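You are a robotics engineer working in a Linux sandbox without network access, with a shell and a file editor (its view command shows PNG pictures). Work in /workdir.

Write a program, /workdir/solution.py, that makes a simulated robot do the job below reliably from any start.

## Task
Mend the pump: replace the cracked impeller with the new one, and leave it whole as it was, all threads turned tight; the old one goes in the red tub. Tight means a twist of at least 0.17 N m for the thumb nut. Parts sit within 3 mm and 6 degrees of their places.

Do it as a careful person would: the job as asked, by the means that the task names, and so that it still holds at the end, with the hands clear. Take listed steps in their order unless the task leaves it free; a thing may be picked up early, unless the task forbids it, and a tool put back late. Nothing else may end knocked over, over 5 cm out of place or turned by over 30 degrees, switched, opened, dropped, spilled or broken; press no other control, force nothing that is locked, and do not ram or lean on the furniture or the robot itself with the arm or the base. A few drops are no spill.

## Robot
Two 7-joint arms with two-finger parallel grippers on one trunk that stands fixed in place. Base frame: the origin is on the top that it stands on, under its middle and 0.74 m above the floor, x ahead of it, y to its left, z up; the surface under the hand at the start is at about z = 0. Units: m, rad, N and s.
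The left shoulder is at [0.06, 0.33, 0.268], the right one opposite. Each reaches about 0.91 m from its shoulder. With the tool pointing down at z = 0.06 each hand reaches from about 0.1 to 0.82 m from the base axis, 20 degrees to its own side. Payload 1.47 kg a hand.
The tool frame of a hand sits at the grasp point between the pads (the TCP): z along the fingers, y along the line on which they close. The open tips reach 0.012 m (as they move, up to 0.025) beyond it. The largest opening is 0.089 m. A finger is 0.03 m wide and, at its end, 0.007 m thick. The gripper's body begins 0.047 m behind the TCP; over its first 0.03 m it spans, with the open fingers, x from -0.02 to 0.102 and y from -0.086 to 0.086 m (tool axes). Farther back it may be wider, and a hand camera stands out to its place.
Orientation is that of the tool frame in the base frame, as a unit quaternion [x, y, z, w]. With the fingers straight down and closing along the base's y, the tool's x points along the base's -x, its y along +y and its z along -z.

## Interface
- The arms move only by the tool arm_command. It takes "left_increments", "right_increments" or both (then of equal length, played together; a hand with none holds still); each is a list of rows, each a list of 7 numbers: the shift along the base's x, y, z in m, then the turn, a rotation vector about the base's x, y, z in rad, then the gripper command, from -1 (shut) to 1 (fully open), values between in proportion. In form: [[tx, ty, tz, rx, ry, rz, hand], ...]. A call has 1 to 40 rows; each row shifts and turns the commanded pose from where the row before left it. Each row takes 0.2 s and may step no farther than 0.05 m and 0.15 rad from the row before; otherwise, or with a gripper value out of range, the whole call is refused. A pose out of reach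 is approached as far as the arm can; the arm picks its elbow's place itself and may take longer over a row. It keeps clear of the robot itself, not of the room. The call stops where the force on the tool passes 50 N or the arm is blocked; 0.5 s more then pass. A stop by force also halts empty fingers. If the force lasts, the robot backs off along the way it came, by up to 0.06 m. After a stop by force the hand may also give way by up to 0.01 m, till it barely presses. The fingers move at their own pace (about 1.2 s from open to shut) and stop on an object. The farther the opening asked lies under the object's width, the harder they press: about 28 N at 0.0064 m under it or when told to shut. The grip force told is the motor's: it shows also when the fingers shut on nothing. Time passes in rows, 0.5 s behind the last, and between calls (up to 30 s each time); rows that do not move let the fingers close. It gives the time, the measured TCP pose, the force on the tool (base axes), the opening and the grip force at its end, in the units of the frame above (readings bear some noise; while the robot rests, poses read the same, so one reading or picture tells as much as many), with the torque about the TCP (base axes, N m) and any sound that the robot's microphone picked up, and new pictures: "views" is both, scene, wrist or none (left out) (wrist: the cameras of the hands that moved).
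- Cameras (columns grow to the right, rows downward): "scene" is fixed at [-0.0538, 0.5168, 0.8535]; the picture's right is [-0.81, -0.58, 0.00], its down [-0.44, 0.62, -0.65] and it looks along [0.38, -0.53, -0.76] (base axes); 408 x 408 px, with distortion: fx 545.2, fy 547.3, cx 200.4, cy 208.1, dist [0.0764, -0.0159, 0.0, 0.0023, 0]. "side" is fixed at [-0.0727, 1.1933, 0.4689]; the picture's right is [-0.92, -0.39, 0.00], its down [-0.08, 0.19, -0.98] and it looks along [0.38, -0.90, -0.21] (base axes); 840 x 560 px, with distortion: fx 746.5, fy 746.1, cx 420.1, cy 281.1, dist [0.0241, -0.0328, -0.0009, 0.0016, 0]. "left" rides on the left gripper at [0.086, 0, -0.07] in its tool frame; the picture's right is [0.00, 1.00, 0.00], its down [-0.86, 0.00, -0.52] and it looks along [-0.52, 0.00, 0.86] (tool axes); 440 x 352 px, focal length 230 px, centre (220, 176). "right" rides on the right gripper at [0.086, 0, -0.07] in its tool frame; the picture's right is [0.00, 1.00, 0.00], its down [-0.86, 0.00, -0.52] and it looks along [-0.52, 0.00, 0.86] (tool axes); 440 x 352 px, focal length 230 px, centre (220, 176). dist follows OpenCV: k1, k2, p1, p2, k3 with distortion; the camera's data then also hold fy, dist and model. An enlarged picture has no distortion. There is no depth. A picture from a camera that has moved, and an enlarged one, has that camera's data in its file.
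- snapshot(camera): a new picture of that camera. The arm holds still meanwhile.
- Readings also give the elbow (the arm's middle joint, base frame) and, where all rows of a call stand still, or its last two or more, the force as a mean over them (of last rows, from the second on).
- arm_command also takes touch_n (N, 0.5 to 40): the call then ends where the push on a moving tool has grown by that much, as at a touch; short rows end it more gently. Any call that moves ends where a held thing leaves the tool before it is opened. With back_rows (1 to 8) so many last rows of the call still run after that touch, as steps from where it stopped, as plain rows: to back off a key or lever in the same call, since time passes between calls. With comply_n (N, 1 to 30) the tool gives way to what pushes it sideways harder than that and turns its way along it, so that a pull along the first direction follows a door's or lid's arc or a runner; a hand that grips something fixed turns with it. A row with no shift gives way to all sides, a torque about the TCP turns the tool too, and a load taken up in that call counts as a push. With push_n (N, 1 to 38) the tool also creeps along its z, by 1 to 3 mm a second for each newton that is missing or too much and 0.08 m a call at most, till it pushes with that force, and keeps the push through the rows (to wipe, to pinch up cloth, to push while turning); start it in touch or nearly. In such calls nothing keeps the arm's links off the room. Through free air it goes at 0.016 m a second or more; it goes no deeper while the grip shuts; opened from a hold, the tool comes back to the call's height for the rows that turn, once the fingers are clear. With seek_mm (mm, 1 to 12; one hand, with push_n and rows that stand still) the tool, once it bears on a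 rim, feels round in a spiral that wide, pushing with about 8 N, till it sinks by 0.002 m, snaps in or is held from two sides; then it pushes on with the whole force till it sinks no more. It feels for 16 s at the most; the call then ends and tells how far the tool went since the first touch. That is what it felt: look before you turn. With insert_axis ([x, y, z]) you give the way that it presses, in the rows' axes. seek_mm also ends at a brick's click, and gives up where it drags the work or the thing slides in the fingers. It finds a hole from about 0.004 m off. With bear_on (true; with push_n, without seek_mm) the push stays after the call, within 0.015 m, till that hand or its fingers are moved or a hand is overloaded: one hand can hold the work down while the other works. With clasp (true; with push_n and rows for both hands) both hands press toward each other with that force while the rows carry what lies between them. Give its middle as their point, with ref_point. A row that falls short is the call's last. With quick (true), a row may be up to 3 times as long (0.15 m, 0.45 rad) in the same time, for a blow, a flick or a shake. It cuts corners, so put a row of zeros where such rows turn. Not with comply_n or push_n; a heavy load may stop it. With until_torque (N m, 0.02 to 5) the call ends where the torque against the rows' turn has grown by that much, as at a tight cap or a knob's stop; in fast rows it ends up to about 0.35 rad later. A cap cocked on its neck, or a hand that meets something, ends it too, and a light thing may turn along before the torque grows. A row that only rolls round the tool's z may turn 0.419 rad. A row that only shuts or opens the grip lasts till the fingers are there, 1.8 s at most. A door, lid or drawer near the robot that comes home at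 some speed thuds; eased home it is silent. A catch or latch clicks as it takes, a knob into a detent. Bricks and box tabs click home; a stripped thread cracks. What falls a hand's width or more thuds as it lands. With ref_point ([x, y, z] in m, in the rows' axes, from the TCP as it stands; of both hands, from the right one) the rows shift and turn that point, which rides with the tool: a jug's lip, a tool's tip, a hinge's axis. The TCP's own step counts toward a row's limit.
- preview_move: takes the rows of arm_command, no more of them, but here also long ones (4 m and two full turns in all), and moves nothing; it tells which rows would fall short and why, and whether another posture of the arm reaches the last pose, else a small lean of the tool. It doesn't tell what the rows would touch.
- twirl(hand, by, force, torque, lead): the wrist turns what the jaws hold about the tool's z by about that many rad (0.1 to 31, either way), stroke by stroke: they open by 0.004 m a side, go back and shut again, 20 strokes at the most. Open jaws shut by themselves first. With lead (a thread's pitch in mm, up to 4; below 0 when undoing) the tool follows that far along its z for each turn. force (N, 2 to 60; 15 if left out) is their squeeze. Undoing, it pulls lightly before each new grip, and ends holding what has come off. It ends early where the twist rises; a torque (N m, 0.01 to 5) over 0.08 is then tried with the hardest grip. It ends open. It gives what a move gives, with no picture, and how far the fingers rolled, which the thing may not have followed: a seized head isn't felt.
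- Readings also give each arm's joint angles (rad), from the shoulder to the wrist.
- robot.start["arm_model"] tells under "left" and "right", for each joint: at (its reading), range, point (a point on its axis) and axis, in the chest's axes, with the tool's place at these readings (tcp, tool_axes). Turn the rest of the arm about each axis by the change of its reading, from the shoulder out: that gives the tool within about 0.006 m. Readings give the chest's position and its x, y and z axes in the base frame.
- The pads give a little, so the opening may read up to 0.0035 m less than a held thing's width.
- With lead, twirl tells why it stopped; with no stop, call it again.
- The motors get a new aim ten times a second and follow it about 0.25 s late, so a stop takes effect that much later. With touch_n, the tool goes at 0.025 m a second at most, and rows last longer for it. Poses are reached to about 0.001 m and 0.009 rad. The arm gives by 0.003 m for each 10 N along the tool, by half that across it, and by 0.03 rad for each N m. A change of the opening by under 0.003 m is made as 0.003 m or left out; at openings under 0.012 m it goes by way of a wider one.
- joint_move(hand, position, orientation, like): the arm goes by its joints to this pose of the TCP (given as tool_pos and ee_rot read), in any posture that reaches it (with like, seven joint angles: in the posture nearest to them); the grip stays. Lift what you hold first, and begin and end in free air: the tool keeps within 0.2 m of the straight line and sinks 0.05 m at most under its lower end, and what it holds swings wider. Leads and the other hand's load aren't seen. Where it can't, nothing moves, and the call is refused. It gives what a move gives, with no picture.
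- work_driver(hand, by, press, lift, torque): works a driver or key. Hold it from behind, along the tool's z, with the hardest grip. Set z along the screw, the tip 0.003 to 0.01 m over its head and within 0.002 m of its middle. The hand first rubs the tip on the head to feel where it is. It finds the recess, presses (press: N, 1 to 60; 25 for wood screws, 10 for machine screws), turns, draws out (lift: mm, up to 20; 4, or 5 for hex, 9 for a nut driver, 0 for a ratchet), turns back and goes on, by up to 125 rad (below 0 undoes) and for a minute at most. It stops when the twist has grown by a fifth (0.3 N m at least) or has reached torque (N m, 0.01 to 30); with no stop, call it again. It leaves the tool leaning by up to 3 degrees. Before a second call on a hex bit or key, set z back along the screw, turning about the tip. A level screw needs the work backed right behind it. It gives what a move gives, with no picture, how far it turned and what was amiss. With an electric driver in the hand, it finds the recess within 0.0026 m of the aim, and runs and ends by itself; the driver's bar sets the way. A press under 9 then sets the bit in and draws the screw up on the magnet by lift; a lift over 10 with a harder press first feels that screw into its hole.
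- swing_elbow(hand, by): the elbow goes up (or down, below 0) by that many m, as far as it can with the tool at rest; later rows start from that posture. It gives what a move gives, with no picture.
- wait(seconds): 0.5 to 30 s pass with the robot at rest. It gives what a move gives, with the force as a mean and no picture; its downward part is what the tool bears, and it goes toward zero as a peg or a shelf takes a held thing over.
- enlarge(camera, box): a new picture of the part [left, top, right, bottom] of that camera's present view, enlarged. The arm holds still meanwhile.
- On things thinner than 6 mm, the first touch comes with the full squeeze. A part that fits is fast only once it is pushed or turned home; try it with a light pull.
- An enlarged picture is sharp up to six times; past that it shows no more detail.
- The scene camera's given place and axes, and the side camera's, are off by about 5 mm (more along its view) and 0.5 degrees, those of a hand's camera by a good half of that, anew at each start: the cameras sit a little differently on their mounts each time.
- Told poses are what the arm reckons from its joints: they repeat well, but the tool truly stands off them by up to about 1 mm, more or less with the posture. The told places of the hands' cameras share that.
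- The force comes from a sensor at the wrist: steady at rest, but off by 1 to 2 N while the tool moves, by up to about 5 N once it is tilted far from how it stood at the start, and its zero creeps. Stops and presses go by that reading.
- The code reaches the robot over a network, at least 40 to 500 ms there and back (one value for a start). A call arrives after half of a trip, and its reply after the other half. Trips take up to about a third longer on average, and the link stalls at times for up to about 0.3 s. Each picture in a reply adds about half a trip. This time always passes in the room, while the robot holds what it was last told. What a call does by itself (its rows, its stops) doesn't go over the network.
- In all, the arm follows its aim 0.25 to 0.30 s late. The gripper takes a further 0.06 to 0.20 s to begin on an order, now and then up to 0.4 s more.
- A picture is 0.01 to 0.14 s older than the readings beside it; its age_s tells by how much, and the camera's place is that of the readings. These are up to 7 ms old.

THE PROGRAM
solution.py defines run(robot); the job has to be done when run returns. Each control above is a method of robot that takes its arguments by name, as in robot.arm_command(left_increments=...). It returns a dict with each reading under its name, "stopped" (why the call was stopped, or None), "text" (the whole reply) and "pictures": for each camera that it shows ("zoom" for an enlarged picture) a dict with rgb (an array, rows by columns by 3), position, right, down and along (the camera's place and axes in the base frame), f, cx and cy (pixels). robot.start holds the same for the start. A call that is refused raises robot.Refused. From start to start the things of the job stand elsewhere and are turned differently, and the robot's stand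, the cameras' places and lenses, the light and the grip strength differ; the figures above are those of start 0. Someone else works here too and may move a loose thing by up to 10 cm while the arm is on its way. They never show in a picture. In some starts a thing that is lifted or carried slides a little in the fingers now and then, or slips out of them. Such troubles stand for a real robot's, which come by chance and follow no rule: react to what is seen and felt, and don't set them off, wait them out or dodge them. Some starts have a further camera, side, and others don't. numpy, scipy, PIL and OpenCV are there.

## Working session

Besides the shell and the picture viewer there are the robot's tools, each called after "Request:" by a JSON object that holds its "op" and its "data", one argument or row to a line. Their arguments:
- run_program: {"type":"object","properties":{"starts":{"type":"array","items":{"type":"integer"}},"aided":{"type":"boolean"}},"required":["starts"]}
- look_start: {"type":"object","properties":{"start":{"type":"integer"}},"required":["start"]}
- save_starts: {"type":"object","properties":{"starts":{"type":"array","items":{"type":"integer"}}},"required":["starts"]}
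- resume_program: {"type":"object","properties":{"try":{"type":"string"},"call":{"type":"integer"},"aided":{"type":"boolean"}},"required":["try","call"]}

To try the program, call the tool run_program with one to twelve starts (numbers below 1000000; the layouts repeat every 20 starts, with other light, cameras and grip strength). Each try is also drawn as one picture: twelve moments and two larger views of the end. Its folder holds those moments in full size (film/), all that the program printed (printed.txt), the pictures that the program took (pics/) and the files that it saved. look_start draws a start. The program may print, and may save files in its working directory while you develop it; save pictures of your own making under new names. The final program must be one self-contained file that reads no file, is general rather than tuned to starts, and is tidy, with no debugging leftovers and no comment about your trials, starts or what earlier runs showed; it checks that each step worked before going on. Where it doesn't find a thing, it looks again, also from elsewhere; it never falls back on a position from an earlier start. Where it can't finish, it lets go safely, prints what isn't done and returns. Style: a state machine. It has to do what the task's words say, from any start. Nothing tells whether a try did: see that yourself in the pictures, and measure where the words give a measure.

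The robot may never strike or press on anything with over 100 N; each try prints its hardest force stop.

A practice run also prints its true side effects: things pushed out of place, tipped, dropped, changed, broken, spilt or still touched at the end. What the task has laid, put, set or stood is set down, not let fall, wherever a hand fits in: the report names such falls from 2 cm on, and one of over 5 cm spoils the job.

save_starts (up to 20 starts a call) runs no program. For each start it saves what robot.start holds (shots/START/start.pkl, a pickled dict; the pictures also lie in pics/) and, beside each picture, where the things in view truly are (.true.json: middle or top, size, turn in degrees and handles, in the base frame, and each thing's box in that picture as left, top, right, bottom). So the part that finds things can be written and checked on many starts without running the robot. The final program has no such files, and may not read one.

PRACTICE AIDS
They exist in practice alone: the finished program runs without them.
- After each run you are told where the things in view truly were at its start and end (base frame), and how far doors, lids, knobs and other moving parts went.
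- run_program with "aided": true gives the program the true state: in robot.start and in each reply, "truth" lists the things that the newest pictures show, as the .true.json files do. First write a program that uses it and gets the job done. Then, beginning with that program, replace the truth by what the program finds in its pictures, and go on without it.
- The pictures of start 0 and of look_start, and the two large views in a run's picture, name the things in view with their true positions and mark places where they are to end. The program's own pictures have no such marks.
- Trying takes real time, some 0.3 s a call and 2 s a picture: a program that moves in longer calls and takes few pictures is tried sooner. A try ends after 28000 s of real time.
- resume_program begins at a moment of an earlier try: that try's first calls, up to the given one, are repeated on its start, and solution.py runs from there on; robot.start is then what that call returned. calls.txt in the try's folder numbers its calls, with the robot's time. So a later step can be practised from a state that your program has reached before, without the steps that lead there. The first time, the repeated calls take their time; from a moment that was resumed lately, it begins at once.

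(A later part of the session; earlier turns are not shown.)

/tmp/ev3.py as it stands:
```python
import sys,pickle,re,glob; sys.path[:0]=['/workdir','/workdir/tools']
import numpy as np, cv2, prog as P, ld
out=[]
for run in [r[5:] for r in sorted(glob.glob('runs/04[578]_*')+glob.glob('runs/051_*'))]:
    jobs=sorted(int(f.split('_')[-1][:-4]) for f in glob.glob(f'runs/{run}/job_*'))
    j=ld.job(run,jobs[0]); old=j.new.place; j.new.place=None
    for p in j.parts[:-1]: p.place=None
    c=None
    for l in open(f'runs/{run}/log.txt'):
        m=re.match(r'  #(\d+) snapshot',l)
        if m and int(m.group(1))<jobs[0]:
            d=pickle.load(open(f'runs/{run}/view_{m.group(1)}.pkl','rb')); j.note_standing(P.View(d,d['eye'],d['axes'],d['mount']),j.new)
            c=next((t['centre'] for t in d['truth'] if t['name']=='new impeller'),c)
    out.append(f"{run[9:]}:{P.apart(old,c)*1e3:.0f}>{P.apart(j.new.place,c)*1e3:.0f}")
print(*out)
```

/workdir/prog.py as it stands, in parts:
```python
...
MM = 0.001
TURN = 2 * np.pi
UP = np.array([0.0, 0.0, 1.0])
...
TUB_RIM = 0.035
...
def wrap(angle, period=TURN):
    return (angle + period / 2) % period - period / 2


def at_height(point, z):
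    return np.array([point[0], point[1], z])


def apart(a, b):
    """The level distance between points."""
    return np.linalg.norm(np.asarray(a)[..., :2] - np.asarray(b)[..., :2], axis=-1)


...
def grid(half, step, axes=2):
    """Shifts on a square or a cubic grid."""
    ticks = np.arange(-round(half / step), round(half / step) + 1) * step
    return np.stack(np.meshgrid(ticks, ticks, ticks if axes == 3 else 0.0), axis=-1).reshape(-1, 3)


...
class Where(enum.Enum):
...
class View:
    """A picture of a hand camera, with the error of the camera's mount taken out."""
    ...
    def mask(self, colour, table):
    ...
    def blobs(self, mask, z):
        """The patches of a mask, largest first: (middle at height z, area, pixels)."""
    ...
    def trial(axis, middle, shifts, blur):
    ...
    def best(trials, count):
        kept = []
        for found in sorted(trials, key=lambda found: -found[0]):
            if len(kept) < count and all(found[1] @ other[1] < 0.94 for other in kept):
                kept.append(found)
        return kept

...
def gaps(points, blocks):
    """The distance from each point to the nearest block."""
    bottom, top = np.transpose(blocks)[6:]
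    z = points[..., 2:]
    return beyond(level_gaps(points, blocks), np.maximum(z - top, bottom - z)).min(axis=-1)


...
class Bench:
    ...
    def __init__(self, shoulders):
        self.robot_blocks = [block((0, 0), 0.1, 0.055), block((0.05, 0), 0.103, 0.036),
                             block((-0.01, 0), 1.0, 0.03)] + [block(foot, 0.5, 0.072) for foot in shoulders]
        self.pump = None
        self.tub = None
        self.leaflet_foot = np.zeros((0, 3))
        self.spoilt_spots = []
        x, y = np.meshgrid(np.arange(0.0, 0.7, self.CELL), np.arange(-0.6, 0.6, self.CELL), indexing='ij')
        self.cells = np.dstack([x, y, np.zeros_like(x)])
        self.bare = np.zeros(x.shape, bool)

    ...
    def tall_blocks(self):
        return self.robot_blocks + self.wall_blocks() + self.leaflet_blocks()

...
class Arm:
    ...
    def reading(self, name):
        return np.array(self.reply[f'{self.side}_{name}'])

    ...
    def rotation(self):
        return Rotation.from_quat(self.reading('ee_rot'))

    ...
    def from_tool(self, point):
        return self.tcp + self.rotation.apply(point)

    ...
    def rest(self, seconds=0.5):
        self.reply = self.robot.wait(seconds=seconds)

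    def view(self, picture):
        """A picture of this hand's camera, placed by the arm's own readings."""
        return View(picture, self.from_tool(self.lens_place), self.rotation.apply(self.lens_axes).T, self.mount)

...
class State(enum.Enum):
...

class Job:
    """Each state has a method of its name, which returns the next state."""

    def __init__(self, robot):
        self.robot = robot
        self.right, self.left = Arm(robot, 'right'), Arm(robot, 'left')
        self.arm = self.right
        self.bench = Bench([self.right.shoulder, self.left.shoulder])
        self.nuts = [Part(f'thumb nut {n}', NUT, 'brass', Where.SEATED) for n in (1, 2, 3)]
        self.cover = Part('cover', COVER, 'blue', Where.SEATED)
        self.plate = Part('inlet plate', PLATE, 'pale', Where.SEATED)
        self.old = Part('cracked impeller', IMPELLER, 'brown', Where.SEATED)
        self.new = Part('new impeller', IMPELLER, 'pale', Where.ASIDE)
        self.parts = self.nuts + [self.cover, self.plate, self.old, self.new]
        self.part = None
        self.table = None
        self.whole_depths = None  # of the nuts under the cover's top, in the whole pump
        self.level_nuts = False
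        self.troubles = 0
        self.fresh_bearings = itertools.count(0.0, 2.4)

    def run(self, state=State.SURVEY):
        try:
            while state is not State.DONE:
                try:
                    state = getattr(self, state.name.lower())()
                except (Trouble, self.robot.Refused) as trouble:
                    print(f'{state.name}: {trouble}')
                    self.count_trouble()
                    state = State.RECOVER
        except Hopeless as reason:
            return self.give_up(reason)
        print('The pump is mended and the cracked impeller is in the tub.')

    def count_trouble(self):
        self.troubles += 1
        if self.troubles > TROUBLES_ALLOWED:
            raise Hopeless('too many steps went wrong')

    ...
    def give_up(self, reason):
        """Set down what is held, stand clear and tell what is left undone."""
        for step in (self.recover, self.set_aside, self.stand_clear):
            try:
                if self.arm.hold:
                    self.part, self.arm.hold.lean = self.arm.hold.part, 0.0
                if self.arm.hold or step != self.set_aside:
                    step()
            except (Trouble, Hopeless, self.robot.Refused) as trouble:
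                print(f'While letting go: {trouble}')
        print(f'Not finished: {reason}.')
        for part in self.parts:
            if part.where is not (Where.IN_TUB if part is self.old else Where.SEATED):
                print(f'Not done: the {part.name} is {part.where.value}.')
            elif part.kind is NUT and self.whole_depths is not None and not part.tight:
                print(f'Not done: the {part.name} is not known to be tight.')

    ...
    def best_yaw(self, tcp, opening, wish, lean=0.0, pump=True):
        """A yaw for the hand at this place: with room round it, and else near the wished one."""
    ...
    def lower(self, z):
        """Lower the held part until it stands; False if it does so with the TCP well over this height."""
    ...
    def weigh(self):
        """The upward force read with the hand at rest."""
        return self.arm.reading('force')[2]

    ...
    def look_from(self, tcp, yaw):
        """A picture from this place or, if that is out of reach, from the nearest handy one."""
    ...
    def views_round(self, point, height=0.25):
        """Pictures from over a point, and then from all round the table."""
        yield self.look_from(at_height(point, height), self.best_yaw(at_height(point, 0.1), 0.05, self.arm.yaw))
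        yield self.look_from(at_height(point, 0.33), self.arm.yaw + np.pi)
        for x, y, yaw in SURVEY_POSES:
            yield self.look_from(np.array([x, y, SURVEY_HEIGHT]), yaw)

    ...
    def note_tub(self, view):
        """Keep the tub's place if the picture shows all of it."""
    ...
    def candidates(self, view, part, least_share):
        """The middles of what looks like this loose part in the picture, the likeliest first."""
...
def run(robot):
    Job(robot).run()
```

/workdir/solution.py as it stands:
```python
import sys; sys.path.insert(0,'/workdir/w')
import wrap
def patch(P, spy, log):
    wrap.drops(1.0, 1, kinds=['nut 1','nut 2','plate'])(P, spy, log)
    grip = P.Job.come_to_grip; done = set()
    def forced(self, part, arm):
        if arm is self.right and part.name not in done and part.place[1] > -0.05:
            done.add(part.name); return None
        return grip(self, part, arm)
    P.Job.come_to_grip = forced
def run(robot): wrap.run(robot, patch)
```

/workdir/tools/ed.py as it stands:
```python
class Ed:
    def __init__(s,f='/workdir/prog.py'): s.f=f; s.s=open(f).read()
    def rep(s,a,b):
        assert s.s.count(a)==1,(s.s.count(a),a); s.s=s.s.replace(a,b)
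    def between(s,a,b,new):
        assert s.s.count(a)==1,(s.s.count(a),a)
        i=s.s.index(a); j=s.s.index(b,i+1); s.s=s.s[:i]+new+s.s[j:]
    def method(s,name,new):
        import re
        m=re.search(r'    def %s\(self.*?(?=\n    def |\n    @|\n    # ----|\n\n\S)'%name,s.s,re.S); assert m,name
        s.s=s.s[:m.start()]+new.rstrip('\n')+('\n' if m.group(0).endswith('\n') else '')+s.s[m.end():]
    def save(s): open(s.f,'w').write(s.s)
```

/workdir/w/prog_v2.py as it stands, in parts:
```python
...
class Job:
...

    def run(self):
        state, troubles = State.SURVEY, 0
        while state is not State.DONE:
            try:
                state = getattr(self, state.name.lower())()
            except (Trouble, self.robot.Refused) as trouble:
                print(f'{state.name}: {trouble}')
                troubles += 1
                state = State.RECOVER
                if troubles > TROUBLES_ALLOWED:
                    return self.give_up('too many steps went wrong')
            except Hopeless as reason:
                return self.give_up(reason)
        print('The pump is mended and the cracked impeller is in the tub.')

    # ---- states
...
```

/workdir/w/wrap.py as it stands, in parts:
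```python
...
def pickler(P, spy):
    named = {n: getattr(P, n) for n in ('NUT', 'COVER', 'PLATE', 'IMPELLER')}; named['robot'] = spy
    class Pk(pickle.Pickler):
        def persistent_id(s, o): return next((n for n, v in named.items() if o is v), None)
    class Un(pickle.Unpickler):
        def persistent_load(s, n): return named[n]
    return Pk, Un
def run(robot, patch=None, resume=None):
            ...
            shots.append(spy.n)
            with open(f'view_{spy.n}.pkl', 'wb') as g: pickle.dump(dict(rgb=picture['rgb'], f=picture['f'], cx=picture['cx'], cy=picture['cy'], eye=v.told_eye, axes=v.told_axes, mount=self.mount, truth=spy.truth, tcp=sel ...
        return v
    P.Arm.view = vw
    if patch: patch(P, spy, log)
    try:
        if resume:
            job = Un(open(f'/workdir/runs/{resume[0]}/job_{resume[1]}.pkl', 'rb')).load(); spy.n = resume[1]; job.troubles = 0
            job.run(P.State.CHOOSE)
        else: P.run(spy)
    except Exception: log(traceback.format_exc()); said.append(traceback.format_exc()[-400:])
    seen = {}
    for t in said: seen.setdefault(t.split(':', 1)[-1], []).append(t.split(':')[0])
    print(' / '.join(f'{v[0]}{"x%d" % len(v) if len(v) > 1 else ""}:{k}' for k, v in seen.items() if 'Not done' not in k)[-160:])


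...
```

```bash
cd /workdir && python3 - <<'E'
import sys; sys.path.insert(0,'tools')
from ed import Ed
e=Ed()
e.between("    def run(self, state=State.SURVEY):","    def count_trouble(self):",'''    def run(self):
        try:
            while self.state is not State.DONE:
                try:
                    self.state = getattr(self, self.state.name.lower())()
                except self.setbacks as trouble:
                    print(f'{self.state.name}: {trouble}')
                    self.count_trouble()
                    self.state = State.RECOVER
        except Hopeless as reason:
            self.give_up(reason)
        else:
            print('The pump is mended and the cracked impeller is in the tub.')

''')
e.rep("""        self.robot = robot
        self.right, self.left =""","""        self.state = State.SURVEY
        self.setbacks = (Trouble, robot.Refused, ValueError, cv2.error)
        self.right, self.left =""")
e.rep("except (Trouble, Hopeless, self.robot.Refused) as trouble:","except (Hopeless, *self.setbacks) as trouble:")
e.save()
import re,ast,collections
s=open('prog.py').read()
print('self.robot in Job:', [l.strip() for l in s[s.index('class Job'):].split('\n') if 'self.robot' in l])
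print('long',collections.Counter(len(l) for l in s.split('\n') if len(l)>110))
names=collections.Counter(re.findall(r'[A-Za-z_]\w*',s))
t=ast.parse(s); defs=set()
for n in ast.walk(t):
    if isinstance(n,(ast.FunctionDef,ast.ClassDef)): defs.add(n.name)
    if isinstance(n,ast.Name) and isinstance(n.ctx,ast.Store): defs.add(n.id)
    if isinstance(n,ast.Attribute) and isinstance(n.ctx,ast.Store): defs.add(n.attr)
print('once',[d for d in defs if names[d]<2])
for f in ast.walk(t):
    if isinstance(f,ast.FunctionDef):
        st={n.id for n in ast.walk(f) if isinstance(n,ast.Name) and isinstance(n.ctx,ast.Store)}|{a.arg for a in f.args.args}
        ld={n.id for n in ast.walk(f) if isinstance(n,ast.Name) and isinstance(n.ctx,ast.Load)}
        if st-ld-{'_','self'}: print(f.name,st-ld-{'_','self'})
for i,l in enumerate(s.split('\n'),1):
    if len(l)>110: print(i,l)
E
python3 - <<'E'
p='/workdir/w/wrap.py'; s=open(p).read()
s=s.replace("job.run(P.State.CHOOSE)","job.state = P.State.CHOOSE; job.setbacks = (P.Trouble, robot.Refused); job.run()")
s=s.replace("named['robot'] = spy","named['robot'] = spy; named['Refused'] = getattr(spy, 'Refused', 'none')")
open(p,'w').write(s)
E
```

```text
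self.robot in Job: []
long Counter({111: 3, 113: 2, 112: 2, 114: 1})
once ['unscrew', 'final_check', 'survey', 'lift_out', 'tighten', 'discard', 'pick_up', 'retrieve', 'choose', 'measure_pump']
note_tub {'middle', 'area'}
496     found += [trial(-axis, middle, grid(3 * step, step, axes=3), 0.8 * step) for _, axis, middle, _ in found[:3]]
501                              grid(2 * step, step, axes=3), max(0.8 * step, 0.6 * MM)) for sway in sways), 1)[0]
952         return View(picture, self.from_tool(self.lens_place), self.rotation.apply(self.lens_axes).T, self.mount)
1712         yield self.look_from(at_height(point, height), self.best_yaw(at_height(point, 0.1), 0.05, self.arm.yaw))
1748             for guess in self.candidates(view, part, 0.12)[:6] + [part.seat + part.kind.middle] * (count == 1):
1825             view = next((view for view in self.views_round(self.bench.tub[0], 0.19) if self.note_tub(view)), None)
1846                   if other is not part and other.where in (Where.SEATED, Where.ASIDE) and other.place is not None
1869                 if least_share < share < 3 and in_sight and -0.08 < middle[0] < 0.68 and abs(middle[1]) < 0.65:
```

```bash
cd /workdir && python3 - <<'E'
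import sys; sys.path.insert(0,'tools')
from ed import Ed
e=Ed()
e.rep("""    found += [trial(-axis, middle, grid(3 * step, step, axes=3), 0.8 * step) for _, axis, middle, _ in found[:3]]
""","""    found += [trial(-axis, middle, grid(3 * step, step, axes=3), 0.8 * step)
              for _, axis, middle, _ in found[:3]]
""")
e.rep("""        sways = grid(tilt, tilt)
        found = [best((trial(axis + Rotation.align_vectors([axis], [UP])[0].apply(sway), middle,
                             grid(2 * step, step, axes=3), max(0.8 * step, 0.6 * MM)) for sway in sways), 1)[0]
                 for _, axis, middle, _ in best(found, count)]
""","""        shifts, blur = grid(2 * step, step, axes=3), max(0.8 * step, 0.6 * MM)
        found = [best((trial(axis + sway, middle, shifts, blur)
                       for sway in tipped(axis).apply(grid(tilt, tilt))), 1)[0]
                 for _, axis, middle, _ in best(found, count)]
""")
assert e.s.count("Rotation.align_vectors([axis], [UP])[0]")==2
e.s=e.s.replace("Rotation.align_vectors([axis], [UP])[0]","tipped(axis)")
e.rep("""def wrap(angle, period=TURN):
""","""def tipped(axis):
    \"\"\"The least rotation that takes the vertical to this axis.\"\"\"
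    return Rotation.align_vectors([axis], [UP])[0]


def wrap(angle, period=TURN):
""")
e.rep("""        return View(picture, self.from_tool(self.lens_place), self.rotation.apply(self.lens_axes).T, self.mount)
""","""        eye, axes = self.from_tool(self.lens_place), self.rotation.apply(self.lens_axes).T
        return View(picture, eye, axes, self.mount)
""")
e.rep("""        yield self.look_from(at_height(point, height), self.best_yaw(at_height(point, 0.1), 0.05, self.arm.yaw))
""","""        roomy = self.best_yaw(at_height(point, 0.1), 0.05, self.arm.yaw)
        yield self.look_from(at_height(point, height), roomy)
""")
e.rep("""            for guess in self.candidates(view, part, 0.12)[:6] + [part.seat + part.kind.middle] * (count == 1):
""","""            seat = [part.seat + part.kind.middle] if count == 1 else []
            for guess in self.candidates(view, part, 0.12)[:6] + seat:
""")
e.rep("""            view = next((view for view in self.views_round(self.bench.tub[0], 0.19) if self.note_tub(view)), None)
""","""            view = next(filter(self.note_tub, self.views_round(self.bench.tub[0], 0.19)), None)
""")
e.rep("""                  if other is not part and other.where in (Where.SEATED, Where.ASIDE) and other.place is not None
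                  and {other""","""                  if other is not part and other.place is not None
                  and other.where in (Where.SEATED, Where.ASIDE)
                  and {other""")
e.rep("""                in_sight = (gaps(ray[:clear], self.bench.tall_blocks()).min(initial=1.0) > 0
                            and apart(middle, view.eye) < 0.5)
                if least_share < share < 3 and in_sight and -0.08 < middle[0] < 0.68 and abs(middle[1]) < 0.65:
                    doubt = abs(share - 1) if part.place is None else apart(middle, part.place)
                    if all(apart(middle, other) > 0.01 for _, other in found):
                        found.append((doubt + 0.03 * rank + 0.2 * (clear < len(ray)), middle))
""","""                in_sight = gaps(ray[:clear], self.bench.tall_blocks()).min(initial=1.0) > 0
                near = apart(middle, view.eye) < 0.5 and -0.08 < middle[0] < 0.68 and abs(middle[1]) < 0.65
                new = all(apart(middle, other) > 0.01 for _, other in found)
                if least_share < share < 3 and in_sight and near and new:
                    doubt = abs(share - 1) if part.place is None else apart(middle, part.place)
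                    found.append((doubt + 0.03 * rank + 0.2 * (clear < len(ray)), middle))
""")
e.rep("for middle, area, pixels in view.blobs(view.mask('red', self.table), TUB_RIM / 2)[:1]:","for _, _, pixels in view.blobs(view.mask('red', self.table), TUB_RIM / 2)[:1]:")
e.rep("""    def weigh(self):
        \"\"\"The upward force read with the hand at rest.\"\"\"
        return self.arm.reading('force')[2]

""","")
e.rep("slack = self.weigh()","slack = arm.reading('force')[2]")
e.save()
E
python3 -c "import prog"; awk 'length>110' prog.py; python3 /tmp/ev3.py; grep -n -i "start\b\|trial\|debug\|TODO" prog.py | grep '#\|"""' ; cp prog.py solution.py; md5sum solution.py
```

```text
10:3>3 7:5>5 11:19>19 12:12>12 13:9>9 14:9>9 15:4>4 16:2>2 17:6>6 18:7>7 2:5>5 3:8>8 5:13>13 9:2>2 19:4>4 26:6>6 32:7>7 33:4>4 25:11>11 36:3>3 41:3>3
a77980bda2af0ec74666b77e3307ee1c  solution.py
```

Request:
{"op": "run_program", "data": {
  "starts": [100,101,102,103,104,105,106,107,108,109]
}}

```text
start 100: the program ran to its end; ended at 1461 s after 923 calls; force stops 0; side effects: none; picture: runs/052_start100/film.png
truly, at the start (base frame, m): new impeller middle [0.412, 0.152, 0.018], turned -110.0 degrees; inlet plate middle [0.274, 0.15, 0.097], turned -90.0 degrees; pump cover middle [0.287, 0.15, 0.116], turned -90.0 degrees; thumb nut middle [0.326, 0.15, 0.11], turned -90.0 degrees; thumb nut middle [0.248, 0.195, 0.11], turned -90.0 degrees; thumb nut middle [0.248, 0.105, 0.11], turned -90.0 degrees; red tub top [0.382, -0.046, 0.004], turned 92.0 degrees; leaflet middle [0.603, 0.16, 0.133], turned -90.0 degrees; red tub middle [0.382, -0.046, 0.018], turned 92.0 degrees
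truly, at the end (base frame, m): new impeller middle [0.274, 0.15, 0.088], turned -91.0 degrees; inlet plate middle [0.275, 0.15, 0.097], turned -91.0 degrees; pump cover middle [0.287, 0.15, 0.116], turned -91.0 degrees; thumb nut middle [0.326, 0.15, 0.11], turned 71.0 degrees; thumb nut middle [0.248, 0.195, 0.11], turned 42.0 degrees; thumb nut middle [0.248, 0.105, 0.11], turned -158.0 degrees; cracked impeller middle [0.384, -0.045, 0.022], turned -90.0 degrees; red tub top [0.382, -0.046, 0.004], turned 92.0 degrees; red tub middle [0.382, -0.046, 0.018], turned 92.0 degrees
The thumb nut 1 is tight: 0.27 N m.
The thumb nut 2 is tight: 0.26 N m.
The thumb nut 3 is tight: 0.44 N m.
The pump is mended and the cracked impeller is in the tub.

start 101: the program ran to its end; ended at 1596 s after 1048 calls; force stops 0; side effects: none; picture: runs/052_start101/film.png
truly, at the start (base frame, m): new impeller middle [0.327, 0.103, 0.018], turned -119.0 degrees; inlet plate middle [0.224, 0.2, 0.097], turned -90.0 degrees; pump cover middle [0.237, 0.2, 0.116], turned -90.0 degrees; thumb nut middle [0.276, 0.2, 0.11], turned -90.0 degrees; thumb nut middle [0.198, 0.245, 0.11], turned -90.0 degrees; thumb nut middle [0.198, 0.155, 0.11], turned -90.0 degrees; red tub top [0.194, -0.057, 0.004], turned -170.0 degrees; leaflet middle [0.497, 0.212, 0.133], turned -96.0 degrees; red tub middle [0.194, -0.057, 0.018], turned -170.0 degrees
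truly, at the end (base frame, m): new impeller middle [0.224, 0.2, 0.088], turned 180.0 degrees; inlet plate middle [0.223, 0.2, 0.097], turned -90.0 degrees; pump cover middle [0.237, 0.199, 0.116], turned -90.0 degrees; thumb nut middle [0.276, 0.2, 0.11], turned 33.0 degrees; thumb nut middle [0.198, 0.245, 0.11], turned -89.0 degrees; thumb nut middle [0.198, 0.155, 0.11], turned 108.0 degrees
The thumb nut 1 is tight: 0.33 N m.
The thumb nut 2 is tight: 0.32 N m.
The thumb nut 3 is tight: 0.26 N m.
The pump is mended and the cracked impeller is in the tub.

start 102: the program ran to its end; ended at 1311 s after 932 calls; force stops 0; side effects: none; picture: runs/052_start102/film.png
truly, at the start (base frame, m): new impeller middle [0.17, -0.065, 0.018], turned 0.0 degrees; inlet plate middle [0.274, 0.1, 0.097], turned -90.0 degrees; pump cover middle [0.287, 0.1, 0.116], turned -90.0 degrees; thumb nut middle [0.326, 0.1, 0.11], turned -90.0 degrees; thumb nut middle [0.248, 0.145, 0.11], turned -90.0 degrees; thumb nut middle [0.248, 0.055, 0.11], turned -90.0 degrees; cracked impeller middle [0.274, 0.1, 0.088], turned -90.0 degrees; red tub top [0.414, -0.243, 0.004], turned -77.0 degrees; leaflet middle [0.595, 0.183, 0.133], turned -96.0 degrees; red tub middle [0.414, -0.243, 0.018], turned -77.0 degrees
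truly, at the end (base frame, m): new impeller middle [0.274, 0.1, 0.088], turned 0.0 degrees; inlet plate middle [0.274, 0.1, 0.097], turned -90.0 degrees; pump cover middle [0.287, 0.101, 0.116], turned -90.0 degrees; thumb nut middle [0.326, 0.1, 0.11], turned -112.0 degrees; thumb nut middle [0.248, 0.145, 0.11], turned 62.0 degrees; thumb nut middle [0.248, 0.055, 0.11], turned 52.0 degrees; cracked impeller middle [0.419, -0.245, 0.022], turned -112.0 degrees; red tub top [0.414, -0.243, 0.004], turned -77.0 degrees; red tub middle [0.414, -0.243, 0.018], turned -77.0 degrees
LIFT_OUT: the inlet plate is not between the fingers
PICK_UP: the cover is not seen where it should be
PICK_UP: the thumb nut 1 is not seen where it should be
The thumb nut 1 is tight: 0.34 N m.
The thumb nut 2 is tight: 0.32 N m.
The thumb nut 3 is tight: 0.30 N m.
The pump is mended and the cracked impeller is in the tub.

start 103: the program ran to its end; ended at 1577 s after 1017 calls; force stops 0; side effects: none; picture: runs/052_start103/film.png
truly, at the start (base frame, m): new impeller middle [0.241, -0.086, 0.018], turned -134.0 degrees; inlet plate middle [0.274, 0.05, 0.097], turned -90.0 degrees; pump cover middle [0.287, 0.05, 0.116], turned -90.0 degrees; thumb nut middle [0.326, 0.05, 0.11], turned -90.0 degrees; thumb nut middle [0.248, 0.095, 0.11], turned -90.0 degrees; thumb nut middle [0.248, 0.005, 0.11], turned -90.0 degrees; cracked impeller middle [0.274, 0.05, 0.088], turned -90.0 degrees; red tub top [0.334, -0.331, 0.004], turned -92.0 degrees; leaflet middle [0.533, 0.062, 0.133], turned -75.0 degrees; red tub middle [0.334, -0.331, 0.018], turned -92.0 degrees
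truly, at the end (base frame, m): new impeller middle [0.274, 0.051, 0.088], turned -180.0 degrees; inlet plate middle [0.274, 0.05, 0.097], turned -87.0 degrees; pump cover middle [0.287, 0.049, 0.116], turned -90.0 degrees; thumb nut middle [0.326, 0.05, 0.11], turned 24.0 degrees; thumb nut middle [0.248, 0.095, 0.11], turned 103.0 degrees; thumb nut middle [0.248, 0.005, 0.11], turned -42.0 degrees; cracked impeller middle [0.337, -0.334, 0.022], turned -135.0 degrees; red tub top [0.334, -0.331, 0.004], turned -92.0 degrees; red tub middle [0.334, -0.331, 0.018], turned -92.0 degrees
SET_ASIDE: the thumb nut 2 has slipped out of the hand
SET_ASIDE: the inlet plate has slipped out of the hand
PICK_UP: the cover has slipped out of the hand
The thumb nut 1 is tight: 0.30 N m.
The thumb nut 2 is tight: 0.30 N m.
The thumb nut 3 is tight: 0.29 N m.
The pump is mended and the cracked impeller is in the tub.

start 104: the program ran to its end; ended at 1289 s after 919 calls; force stops 0; side effects: none; picture: runs/052_start104/film.png
truly, at the start (base frame, m): new impeller middle [0.285, -0.082, 0.018], turned -108.0 degrees; inlet plate middle [0.174, 0.05, 0.097], turned -90.0 degrees; pump cover middle [0.187, 0.05, 0.116], turned -90.0 degrees; thumb nut middle [0.226, 0.05, 0.11], turned -90.0 degrees; thumb nut middle [0.148, 0.095, 0.11], turned -90.0 degrees; thumb nut middle [0.148, 0.005, 0.11], turned -90.0 degrees; red tub top [0.159, -0.164, 0.004], turned -98.0 degrees; leaflet middle [0.462, 0.122, 0.133], turned -80.0 degrees; red tub middle [0.159, -0.164, 0.018], turned -98.0 degrees
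truly, at the end (base frame, m): new impeller middle [0.174, 0.05, 0.088], turned -90.0 degrees; inlet plate middle [0.174, 0.05, 0.097], turned -90.0 degrees; pump cover middle [0.187, 0.05, 0.116], turned -90.0 degrees; thumb nut middle [0.226, 0.05, 0.11], turned 43.0 degrees; thumb nut middle [0.148, 0.095, 0.11], turned 35.0 degrees; thumb nut middle [0.148, 0.005, 0.11], turned 72.0 degrees; cracked impeller middle [0.161, -0.163, 0.022], turned -90.0 degrees; red tub top [0.159, -0.164, 0.004], turned -98.0 degrees; red tub middle [0.159, -0.164, 0.018], turned -98.0 degrees
The thumb nut 1 is tight: 0.31 N m.
The thumb nut 2 is tight: 0.38 N m.
The thumb nut 3 is tight: 0.30 N m.
The pump is mended and the cracked impeller is in the tub.

start 105: the program ran to its end; ended at 1410 s after 957 calls; force stops 0; side effects: none; picture: runs/052_start105/film.png
truly, at the start (base frame, m): new impeller middle [0.409, 0.093, 0.018], turned -85.0 degrees; inlet plate middle [0.324, 0.2, 0.097], turned -90.0 degrees; pump cover middle [0.337, 0.2, 0.116], turned -90.0 degrees; thumb nut middle [0.376, 0.2, 0.11], turned -90.0 degrees; thumb nut middle [0.298, 0.245, 0.11], turned -90.0 degrees; thumb nut middle [0.298, 0.155, 0.11], turned -90.0 degrees; red tub top [0.169, 0.034, 0.004], turned 23.0 degrees; red tub middle [0.169, 0.034, 0.018], turned 23.0 degrees
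truly, at the end (base frame, m): new impeller middle [0.324, 0.2, 0.088], turned 179.0 degrees; inlet plate middle [0.323, 0.2, 0.097], turned -90.0 degrees; pump cover middle [0.337, 0.2, 0.116], turned -90.0 degrees; thumb nut middle [0.376, 0.2, 0.11], turned 10.0 degrees; thumb nut middle [0.298, 0.245, 0.11], turned 53.0 degrees; thumb nut middle [0.298, 0.155, 0.11], turned 41.0 degrees; cracked impeller middle [0.173, 0.031, 0.022], turned -112.0 degrees; red tub top [0.169, 0.034, 0.004], turned 23.0 degrees
The thumb nut 1 is tight: 0.30 N m.
The thumb nut 2 is tight: 0.25 N m.
The thumb nut 3 is tight: 0.34 N m.
The pump is mended and the cracked impeller is in the tub.

start 106: the program ran to its end; ended at 2283 s after 1228 calls; force stops 0; side effects: none; picture: runs/052_start106/film.png
truly, at the start (base frame, m): new impeller middle [0.102, 0.071, 0.018], turned -144.0 degrees; inlet plate middle [0.274, 0.05, 0.097], turned -90.0 degrees; pump cover middle [0.287, 0.05, 0.116], turned -90.0 degrees; thumb nut middle [0.326, 0.05, 0.11], turned -90.0 degrees; thumb nut middle [0.248, 0.095, 0.11], turned -90.0 degrees; thumb nut middle [0.248, 0.005, 0.11], turned -90.0 degrees; cracked impeller middle [0.274, 0.05, 0.088], turned -90.0 degrees; red tub top [0.297, -0.133, 0.004], turned -152.0 degrees; leaflet middle [0.586, -0.055, 0.133], turned -81.0 degrees; red tub middle [0.297, -0.133, 0.018], turned -152.0 degrees
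truly, at the end (base frame, m): new impeller middle [0.274, 0.051, 0.088], turned -89.0 degrees; inlet plate middle [0.274, 0.05, 0.097], turned -90.0 degrees; pump cover middle [0.287, 0.051, 0.116], turned -90.0 degrees; thumb nut middle [0.326, 0.05, 0.11], turned 116.0 degrees; thumb nut middle [0.248, 0.095, 0.11], turned 35.0 degrees; thumb nut middle [0.248, 0.005, 0.11], turned 43.0 degrees; cracked impeller middle [0.307, -0.136, 0.022], turned -112.0 degrees; red tub top [0.297, -0.133, 0.004], turned -152.0 degrees; red tub middle [0.297, -0.133, 0.018], turned -152.0 degrees; leaflet middle [0.586, -0.055, 0.133], turned -81.0 degrees
SET_ASIDE: the thumb nut 3 has slipped out of the hand
LIFT_OUT: the cover has not come free of the inlet plate
The thumb nut 1 is tight: 0.33 N m.
The thumb nut 2 is tight: 0.26 N m.
The thumb nut 3 is tight: 0.30 N m.
The pump is mended and the cracked impeller is in the tub.

start 107: the program ran to its end; ended at 1398 s after 1030 calls; force stops 0; side effects: none; picture: runs/052_start107/film.png
truly, at the start (base frame, m): new impeller middle [0.159, 0.051, 0.018], turned 48.0 degrees; inlet plate middle [0.274, 0.15, 0.097], turned -90.0 degrees; pump cover middle [0.287, 0.15, 0.116], turned -90.0 degrees; thumb nut middle [0.326, 0.15, 0.11], turned -90.0 degrees; thumb nut middle [0.248, 0.195, 0.11], turned -90.0 degrees; thumb nut middle [0.248, 0.105, 0.11], turned -90.0 degrees; cracked impeller middle [0.274, 0.15, 0.088], turned -90.0 degrees; red tub top [0.307, -0.221, 0.004], turned -74.0 degrees; leaflet middle [0.556, 0.05, 0.133], turned -78.0 degrees; red tub middle [0.307, -0.221, 0.018], turned -74.0 degrees
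truly, at the end (base frame, m): new impeller middle [0.274, 0.15, 0.088], turned 89.0 degrees; inlet plate middle [0.275, 0.15, 0.097], turned -90.0 degrees; pump cover middle [0.288, 0.15, 0.116], turned -90.0 degrees; thumb nut middle [0.326, 0.15, 0.11], turned 36.0 degrees; thumb nut middle [0.248, 0.195, 0.11], turned 42.0 degrees; thumb nut middle [0.248, 0.105, 0.11], turned 46.0 degrees; cracked impeller middle [0.311, -0.222, 0.022], turned -112.0 degrees; red tub top [0.307, -0.221, 0.004], turned -74.0 degrees; red tub middle [0.307, -0.221, 0.018], turned -74.0 degrees
The thumb nut 1 is tight: 0.31 N m.
The thumb nut 2 is tight: 0.26 N m.
The thumb nut 3 is tight: 0.29 N m.
The pump is mended and the cracked impeller is in the tub.

start 108: the program ran to its end; ended at 1376 s after 958 calls; force stops 0; side effects: none; picture: runs/052_start108/film.png
truly, at the start (base frame, m): new impeller middle [0.407, 0.16, 0.018], turned 168.0 degrees; inlet plate middle [0.274, 0.15, 0.097], turned -90.0 degrees; pump cover middle [0.287, 0.15, 0.116], turned -90.0 degrees; thumb nut middle [0.326, 0.15, 0.11], turned -90.0 degrees; thumb nut middle [0.248, 0.195, 0.11], turned -90.0 degrees; thumb nut middle [0.248, 0.105, 0.11], turned -90.0 degrees; red tub top [0.291, -0.026, 0.004], turned -11.0 degrees; leaflet middle [0.565, 0.091, 0.133], turned -88.0 degrees; red tub middle [0.291, -0.026, 0.018], turned -11.0 degrees
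truly, at the end (base frame, m): new impeller middle [0.274, 0.15, 0.088], turned 179.0 degrees; inlet plate middle [0.274, 0.15, 0.097], turned -90.0 degrees; pump cover middle [0.286, 0.15, 0.116], turned -91.0 degrees; thumb nut middle [0.326, 0.15, 0.11], turned 36.0 degrees; thumb nut middle [0.248, 0.195, 0.11], turned -45.0 degrees; thumb nut middle [0.248, 0.105, 0.11], turned 32.0 degrees; cracked impeller middle [0.293, -0.031, 0.022], turned -90.0 degrees; red tub top [0.291, -0.026, 0.004], turned -11.0 degrees
The thumb nut 1 is tight: 0.30 N m.
The thumb nut 2 is tight: 0.31 N m.
The thumb nut 3 is tight: 0.28 N m.
The pump is mended and the cracked impeller is in the tub.

start 109: the program ran to its end; ended at 1334 s after 821 calls; force stops 0; side effects: none; picture: runs/052_start109/film.png
truly, at the start (base frame, m): new impeller middle [0.269, -0.056, 0.018], turned -3.0 degrees; inlet plate middle [0.274, 0.15, 0.097], turned -90.0 degrees; pump cover middle [0.287, 0.15, 0.116], turned -90.0 degrees; thumb nut middle [0.326, 0.15, 0.11], turned -90.0 degrees; thumb nut middle [0.248, 0.195, 0.11], turned -90.0 degrees; thumb nut middle [0.248, 0.105, 0.11], turned -90.0 degrees; cracked impeller middle [0.274, 0.15, 0.088], turned -90.0 degrees; red tub top [0.206, -0.203, 0.004], turned -125.0 degrees; leaflet middle [0.517, 0.108, 0.133], turned -80.0 degrees; red tub middle [0.206, -0.203, 0.018], turned -125.0 degrees
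truly, at the end (base frame, m): new impeller middle [0.274, 0.15, 0.088], turned 4.0 degrees; inlet plate middle [0.274, 0.15, 0.097], turned -90.0 degrees; pump cover middle [0.287, 0.15, 0.116], turned -91.0 degrees; thumb nut middle [0.326, 0.15, 0.11], turned 43.0 degrees; thumb nut middle [0.248, 0.195, 0.11], turned 42.0 degrees; thumb nut middle [0.248, 0.105, 0.11], turned 46.0 degrees; cracked impeller middle [0.21, -0.203, 0.022], turned -90.0 degrees; red tub top [0.206, -0.203, 0.004], turned -125.0 degrees; red tub middle [0.206, -0.203, 0.018], turned -125.0 degrees
The thumb nut 1 is tight: 0.26 N m.
The thumb nut 2 is tight: 0.32 N m.
The thumb nut 3 is tight: 0.36 N m.
The pump is mended and the cracked impeller is in the tub.
```

View /workdir/runs/052_start101/film.png

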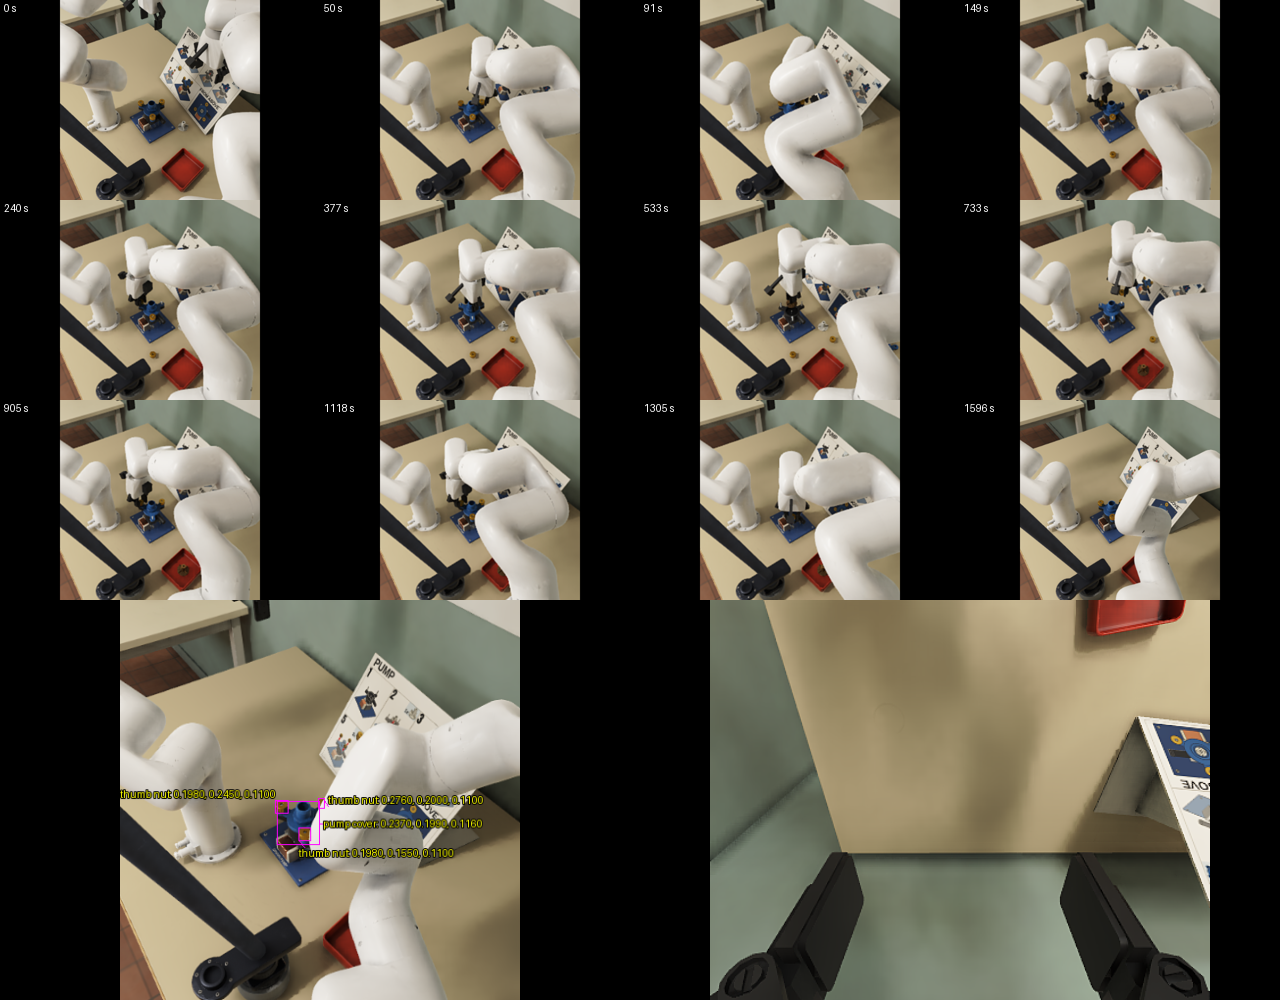

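```bash
cd /workdir && md5sum solution.py prog.py && ls runs/052_start101 && ls runs/052_start101/pics | grep png | tail -4 && python3 - <<'E'
import cv2,glob,numpy as np
T=[]
for s in range(100,110):
    f=sorted(glob.glob(f'runs/052_start{s}/pics/*.png'),key=lambda p:int(p.split('/')[-1].split('_')[0]))
    tub=[p for p in f if 'right' in p][-1]; pump=[p for p in f if 'zoom' in p][-1]
    t=np.vstack([cv2.resize(cv2.imread(p),(260,208),interpolation=cv2.INTER_AREA) for p in (pump,tub)]); cv2.putText(t,str(s),(4,18),0,.6,(0,0,255),2); T.append(t)
cv2.imwrite('/tmp/m.png',np.vstack([np.hstack(T[:5]),np.hstack(T[5:])]))
E
```

```text
a77980bda2af0ec74666b77e3307ee1c  solution.py
a77980bda2af0ec74666b77e3307ee1c  prog.py
calls.txt
film
film.png
pics
printed.txt
solution.py
810_zoom.png
815_zoom.png
818_zoom.png
822_zoom.png
```

View /tmp/m.png

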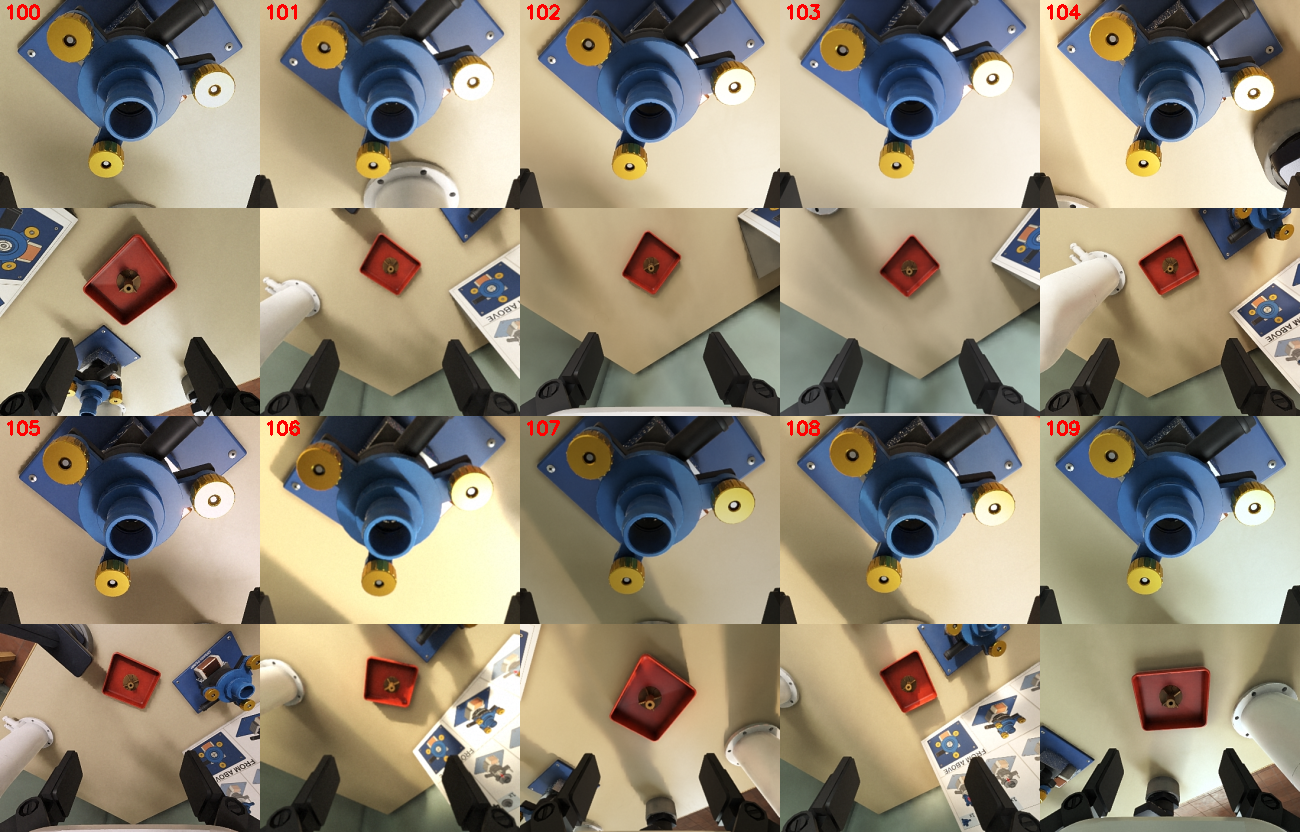

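```bash
cd /workdir && md5sum solution.py prog.py && wc -l solution.py && ls && grep -n "open(\|pickle\|np.load\|imread\|imwrite\|\.save(\|truth" solution.py | head
```

```text
a77980bda2af0ec74666b77e3307ee1c  solution.py
a77980bda2af0ec74666b77e3307ee1c  prog.py
1941 solution.py
__pycache__
dev.py
pics
prog.py
runs
shots
solution.py
start0
tools
w
```

```bash
cd /workdir && find . -maxdepth 3 -path "*052*" | head -40
```

```text
./runs/052_start103
./runs/052_start103/film
./runs/052_start103/calls.txt
./runs/052_start103/solution.py
./runs/052_start103/printed.txt
./runs/052_start103/pics
./runs/052_start103/film.png
./runs/052_start108
./runs/052_start108/film
./runs/052_start108/calls.txt
./runs/052_start108/solution.py
./runs/052_start108/printed.txt
./runs/052_start108/pics
./runs/052_start108/film.png
./runs/052_start104
./runs/052_start104/film
./runs/052_start104/calls.txt
./runs/052_start104/solution.py
./runs/052_start104/printed.txt
./runs/052_start104/pics
./runs/052_start104/film.png
./runs/052_start107
./runs/052_start107/film
./runs/052_start107/calls.txt
./runs/052_start107/solution.py
./runs/052_start107/printed.txt
./runs/052_start107/pics
./runs/052_start107/film.png
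./runs/052_start100
./runs/052_start100/film
./runs/052_start100/calls.txt
./runs/052_start100/solution.py
./runs/052_start100/printed.txt
./runs/052_start100/pics
./runs/052_start100/film.png
./runs/052_start106
./runs/052_start106/film
./runs/052_start106/calls.txt
./runs/052_start106/solution.py
./runs/052_start106/printed.txt
```

```bash
cd /workdir && for s in 102 103 106; do echo "=== $s"; cat runs/052_start$s/printed.txt; wc -l runs/052_start$s/calls.txt; ls runs/052_start$s/pics | wc -l; done
```

```text
=== 102
LIFT_OUT: the inlet plate is not between the fingers
PICK_UP: the cover is not seen where it should be
PICK_UP: the thumb nut 1 is not seen where it should be
The thumb nut 1 is tight: 0.34 N m.
The thumb nut 2 is tight: 0.32 N m.
The thumb nut 3 is tight: 0.30 N m.
The pump is mended and the cracked impeller is in the tub.
932 runs/052_start102/calls.txt
260
=== 103
SET_ASIDE: the thumb nut 2 has slipped out of the hand
SET_ASIDE: the inlet plate has slipped out of the hand
PICK_UP: the cover has slipped out of the hand
The thumb nut 1 is tight: 0.30 N m.
The thumb nut 2 is tight: 0.30 N m.
The thumb nut 3 is tight: 0.29 N m.
The pump is mended and the cracked impeller is in the tub.
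1017 runs/052_start103/calls.txt
292
=== 106
SET_ASIDE: the thumb nut 3 has slipped out of the hand
LIFT_OUT: the cover has not come free of the inlet plate
The thumb nut 1 is tight: 0.33 N m.
The thumb nut 2 is tight: 0.26 N m.
The thumb nut 3 is tight: 0.30 N m.
The pump is mended and the cracked impeller is in the tub.
1228 runs/052_start106/calls.txt
422
```

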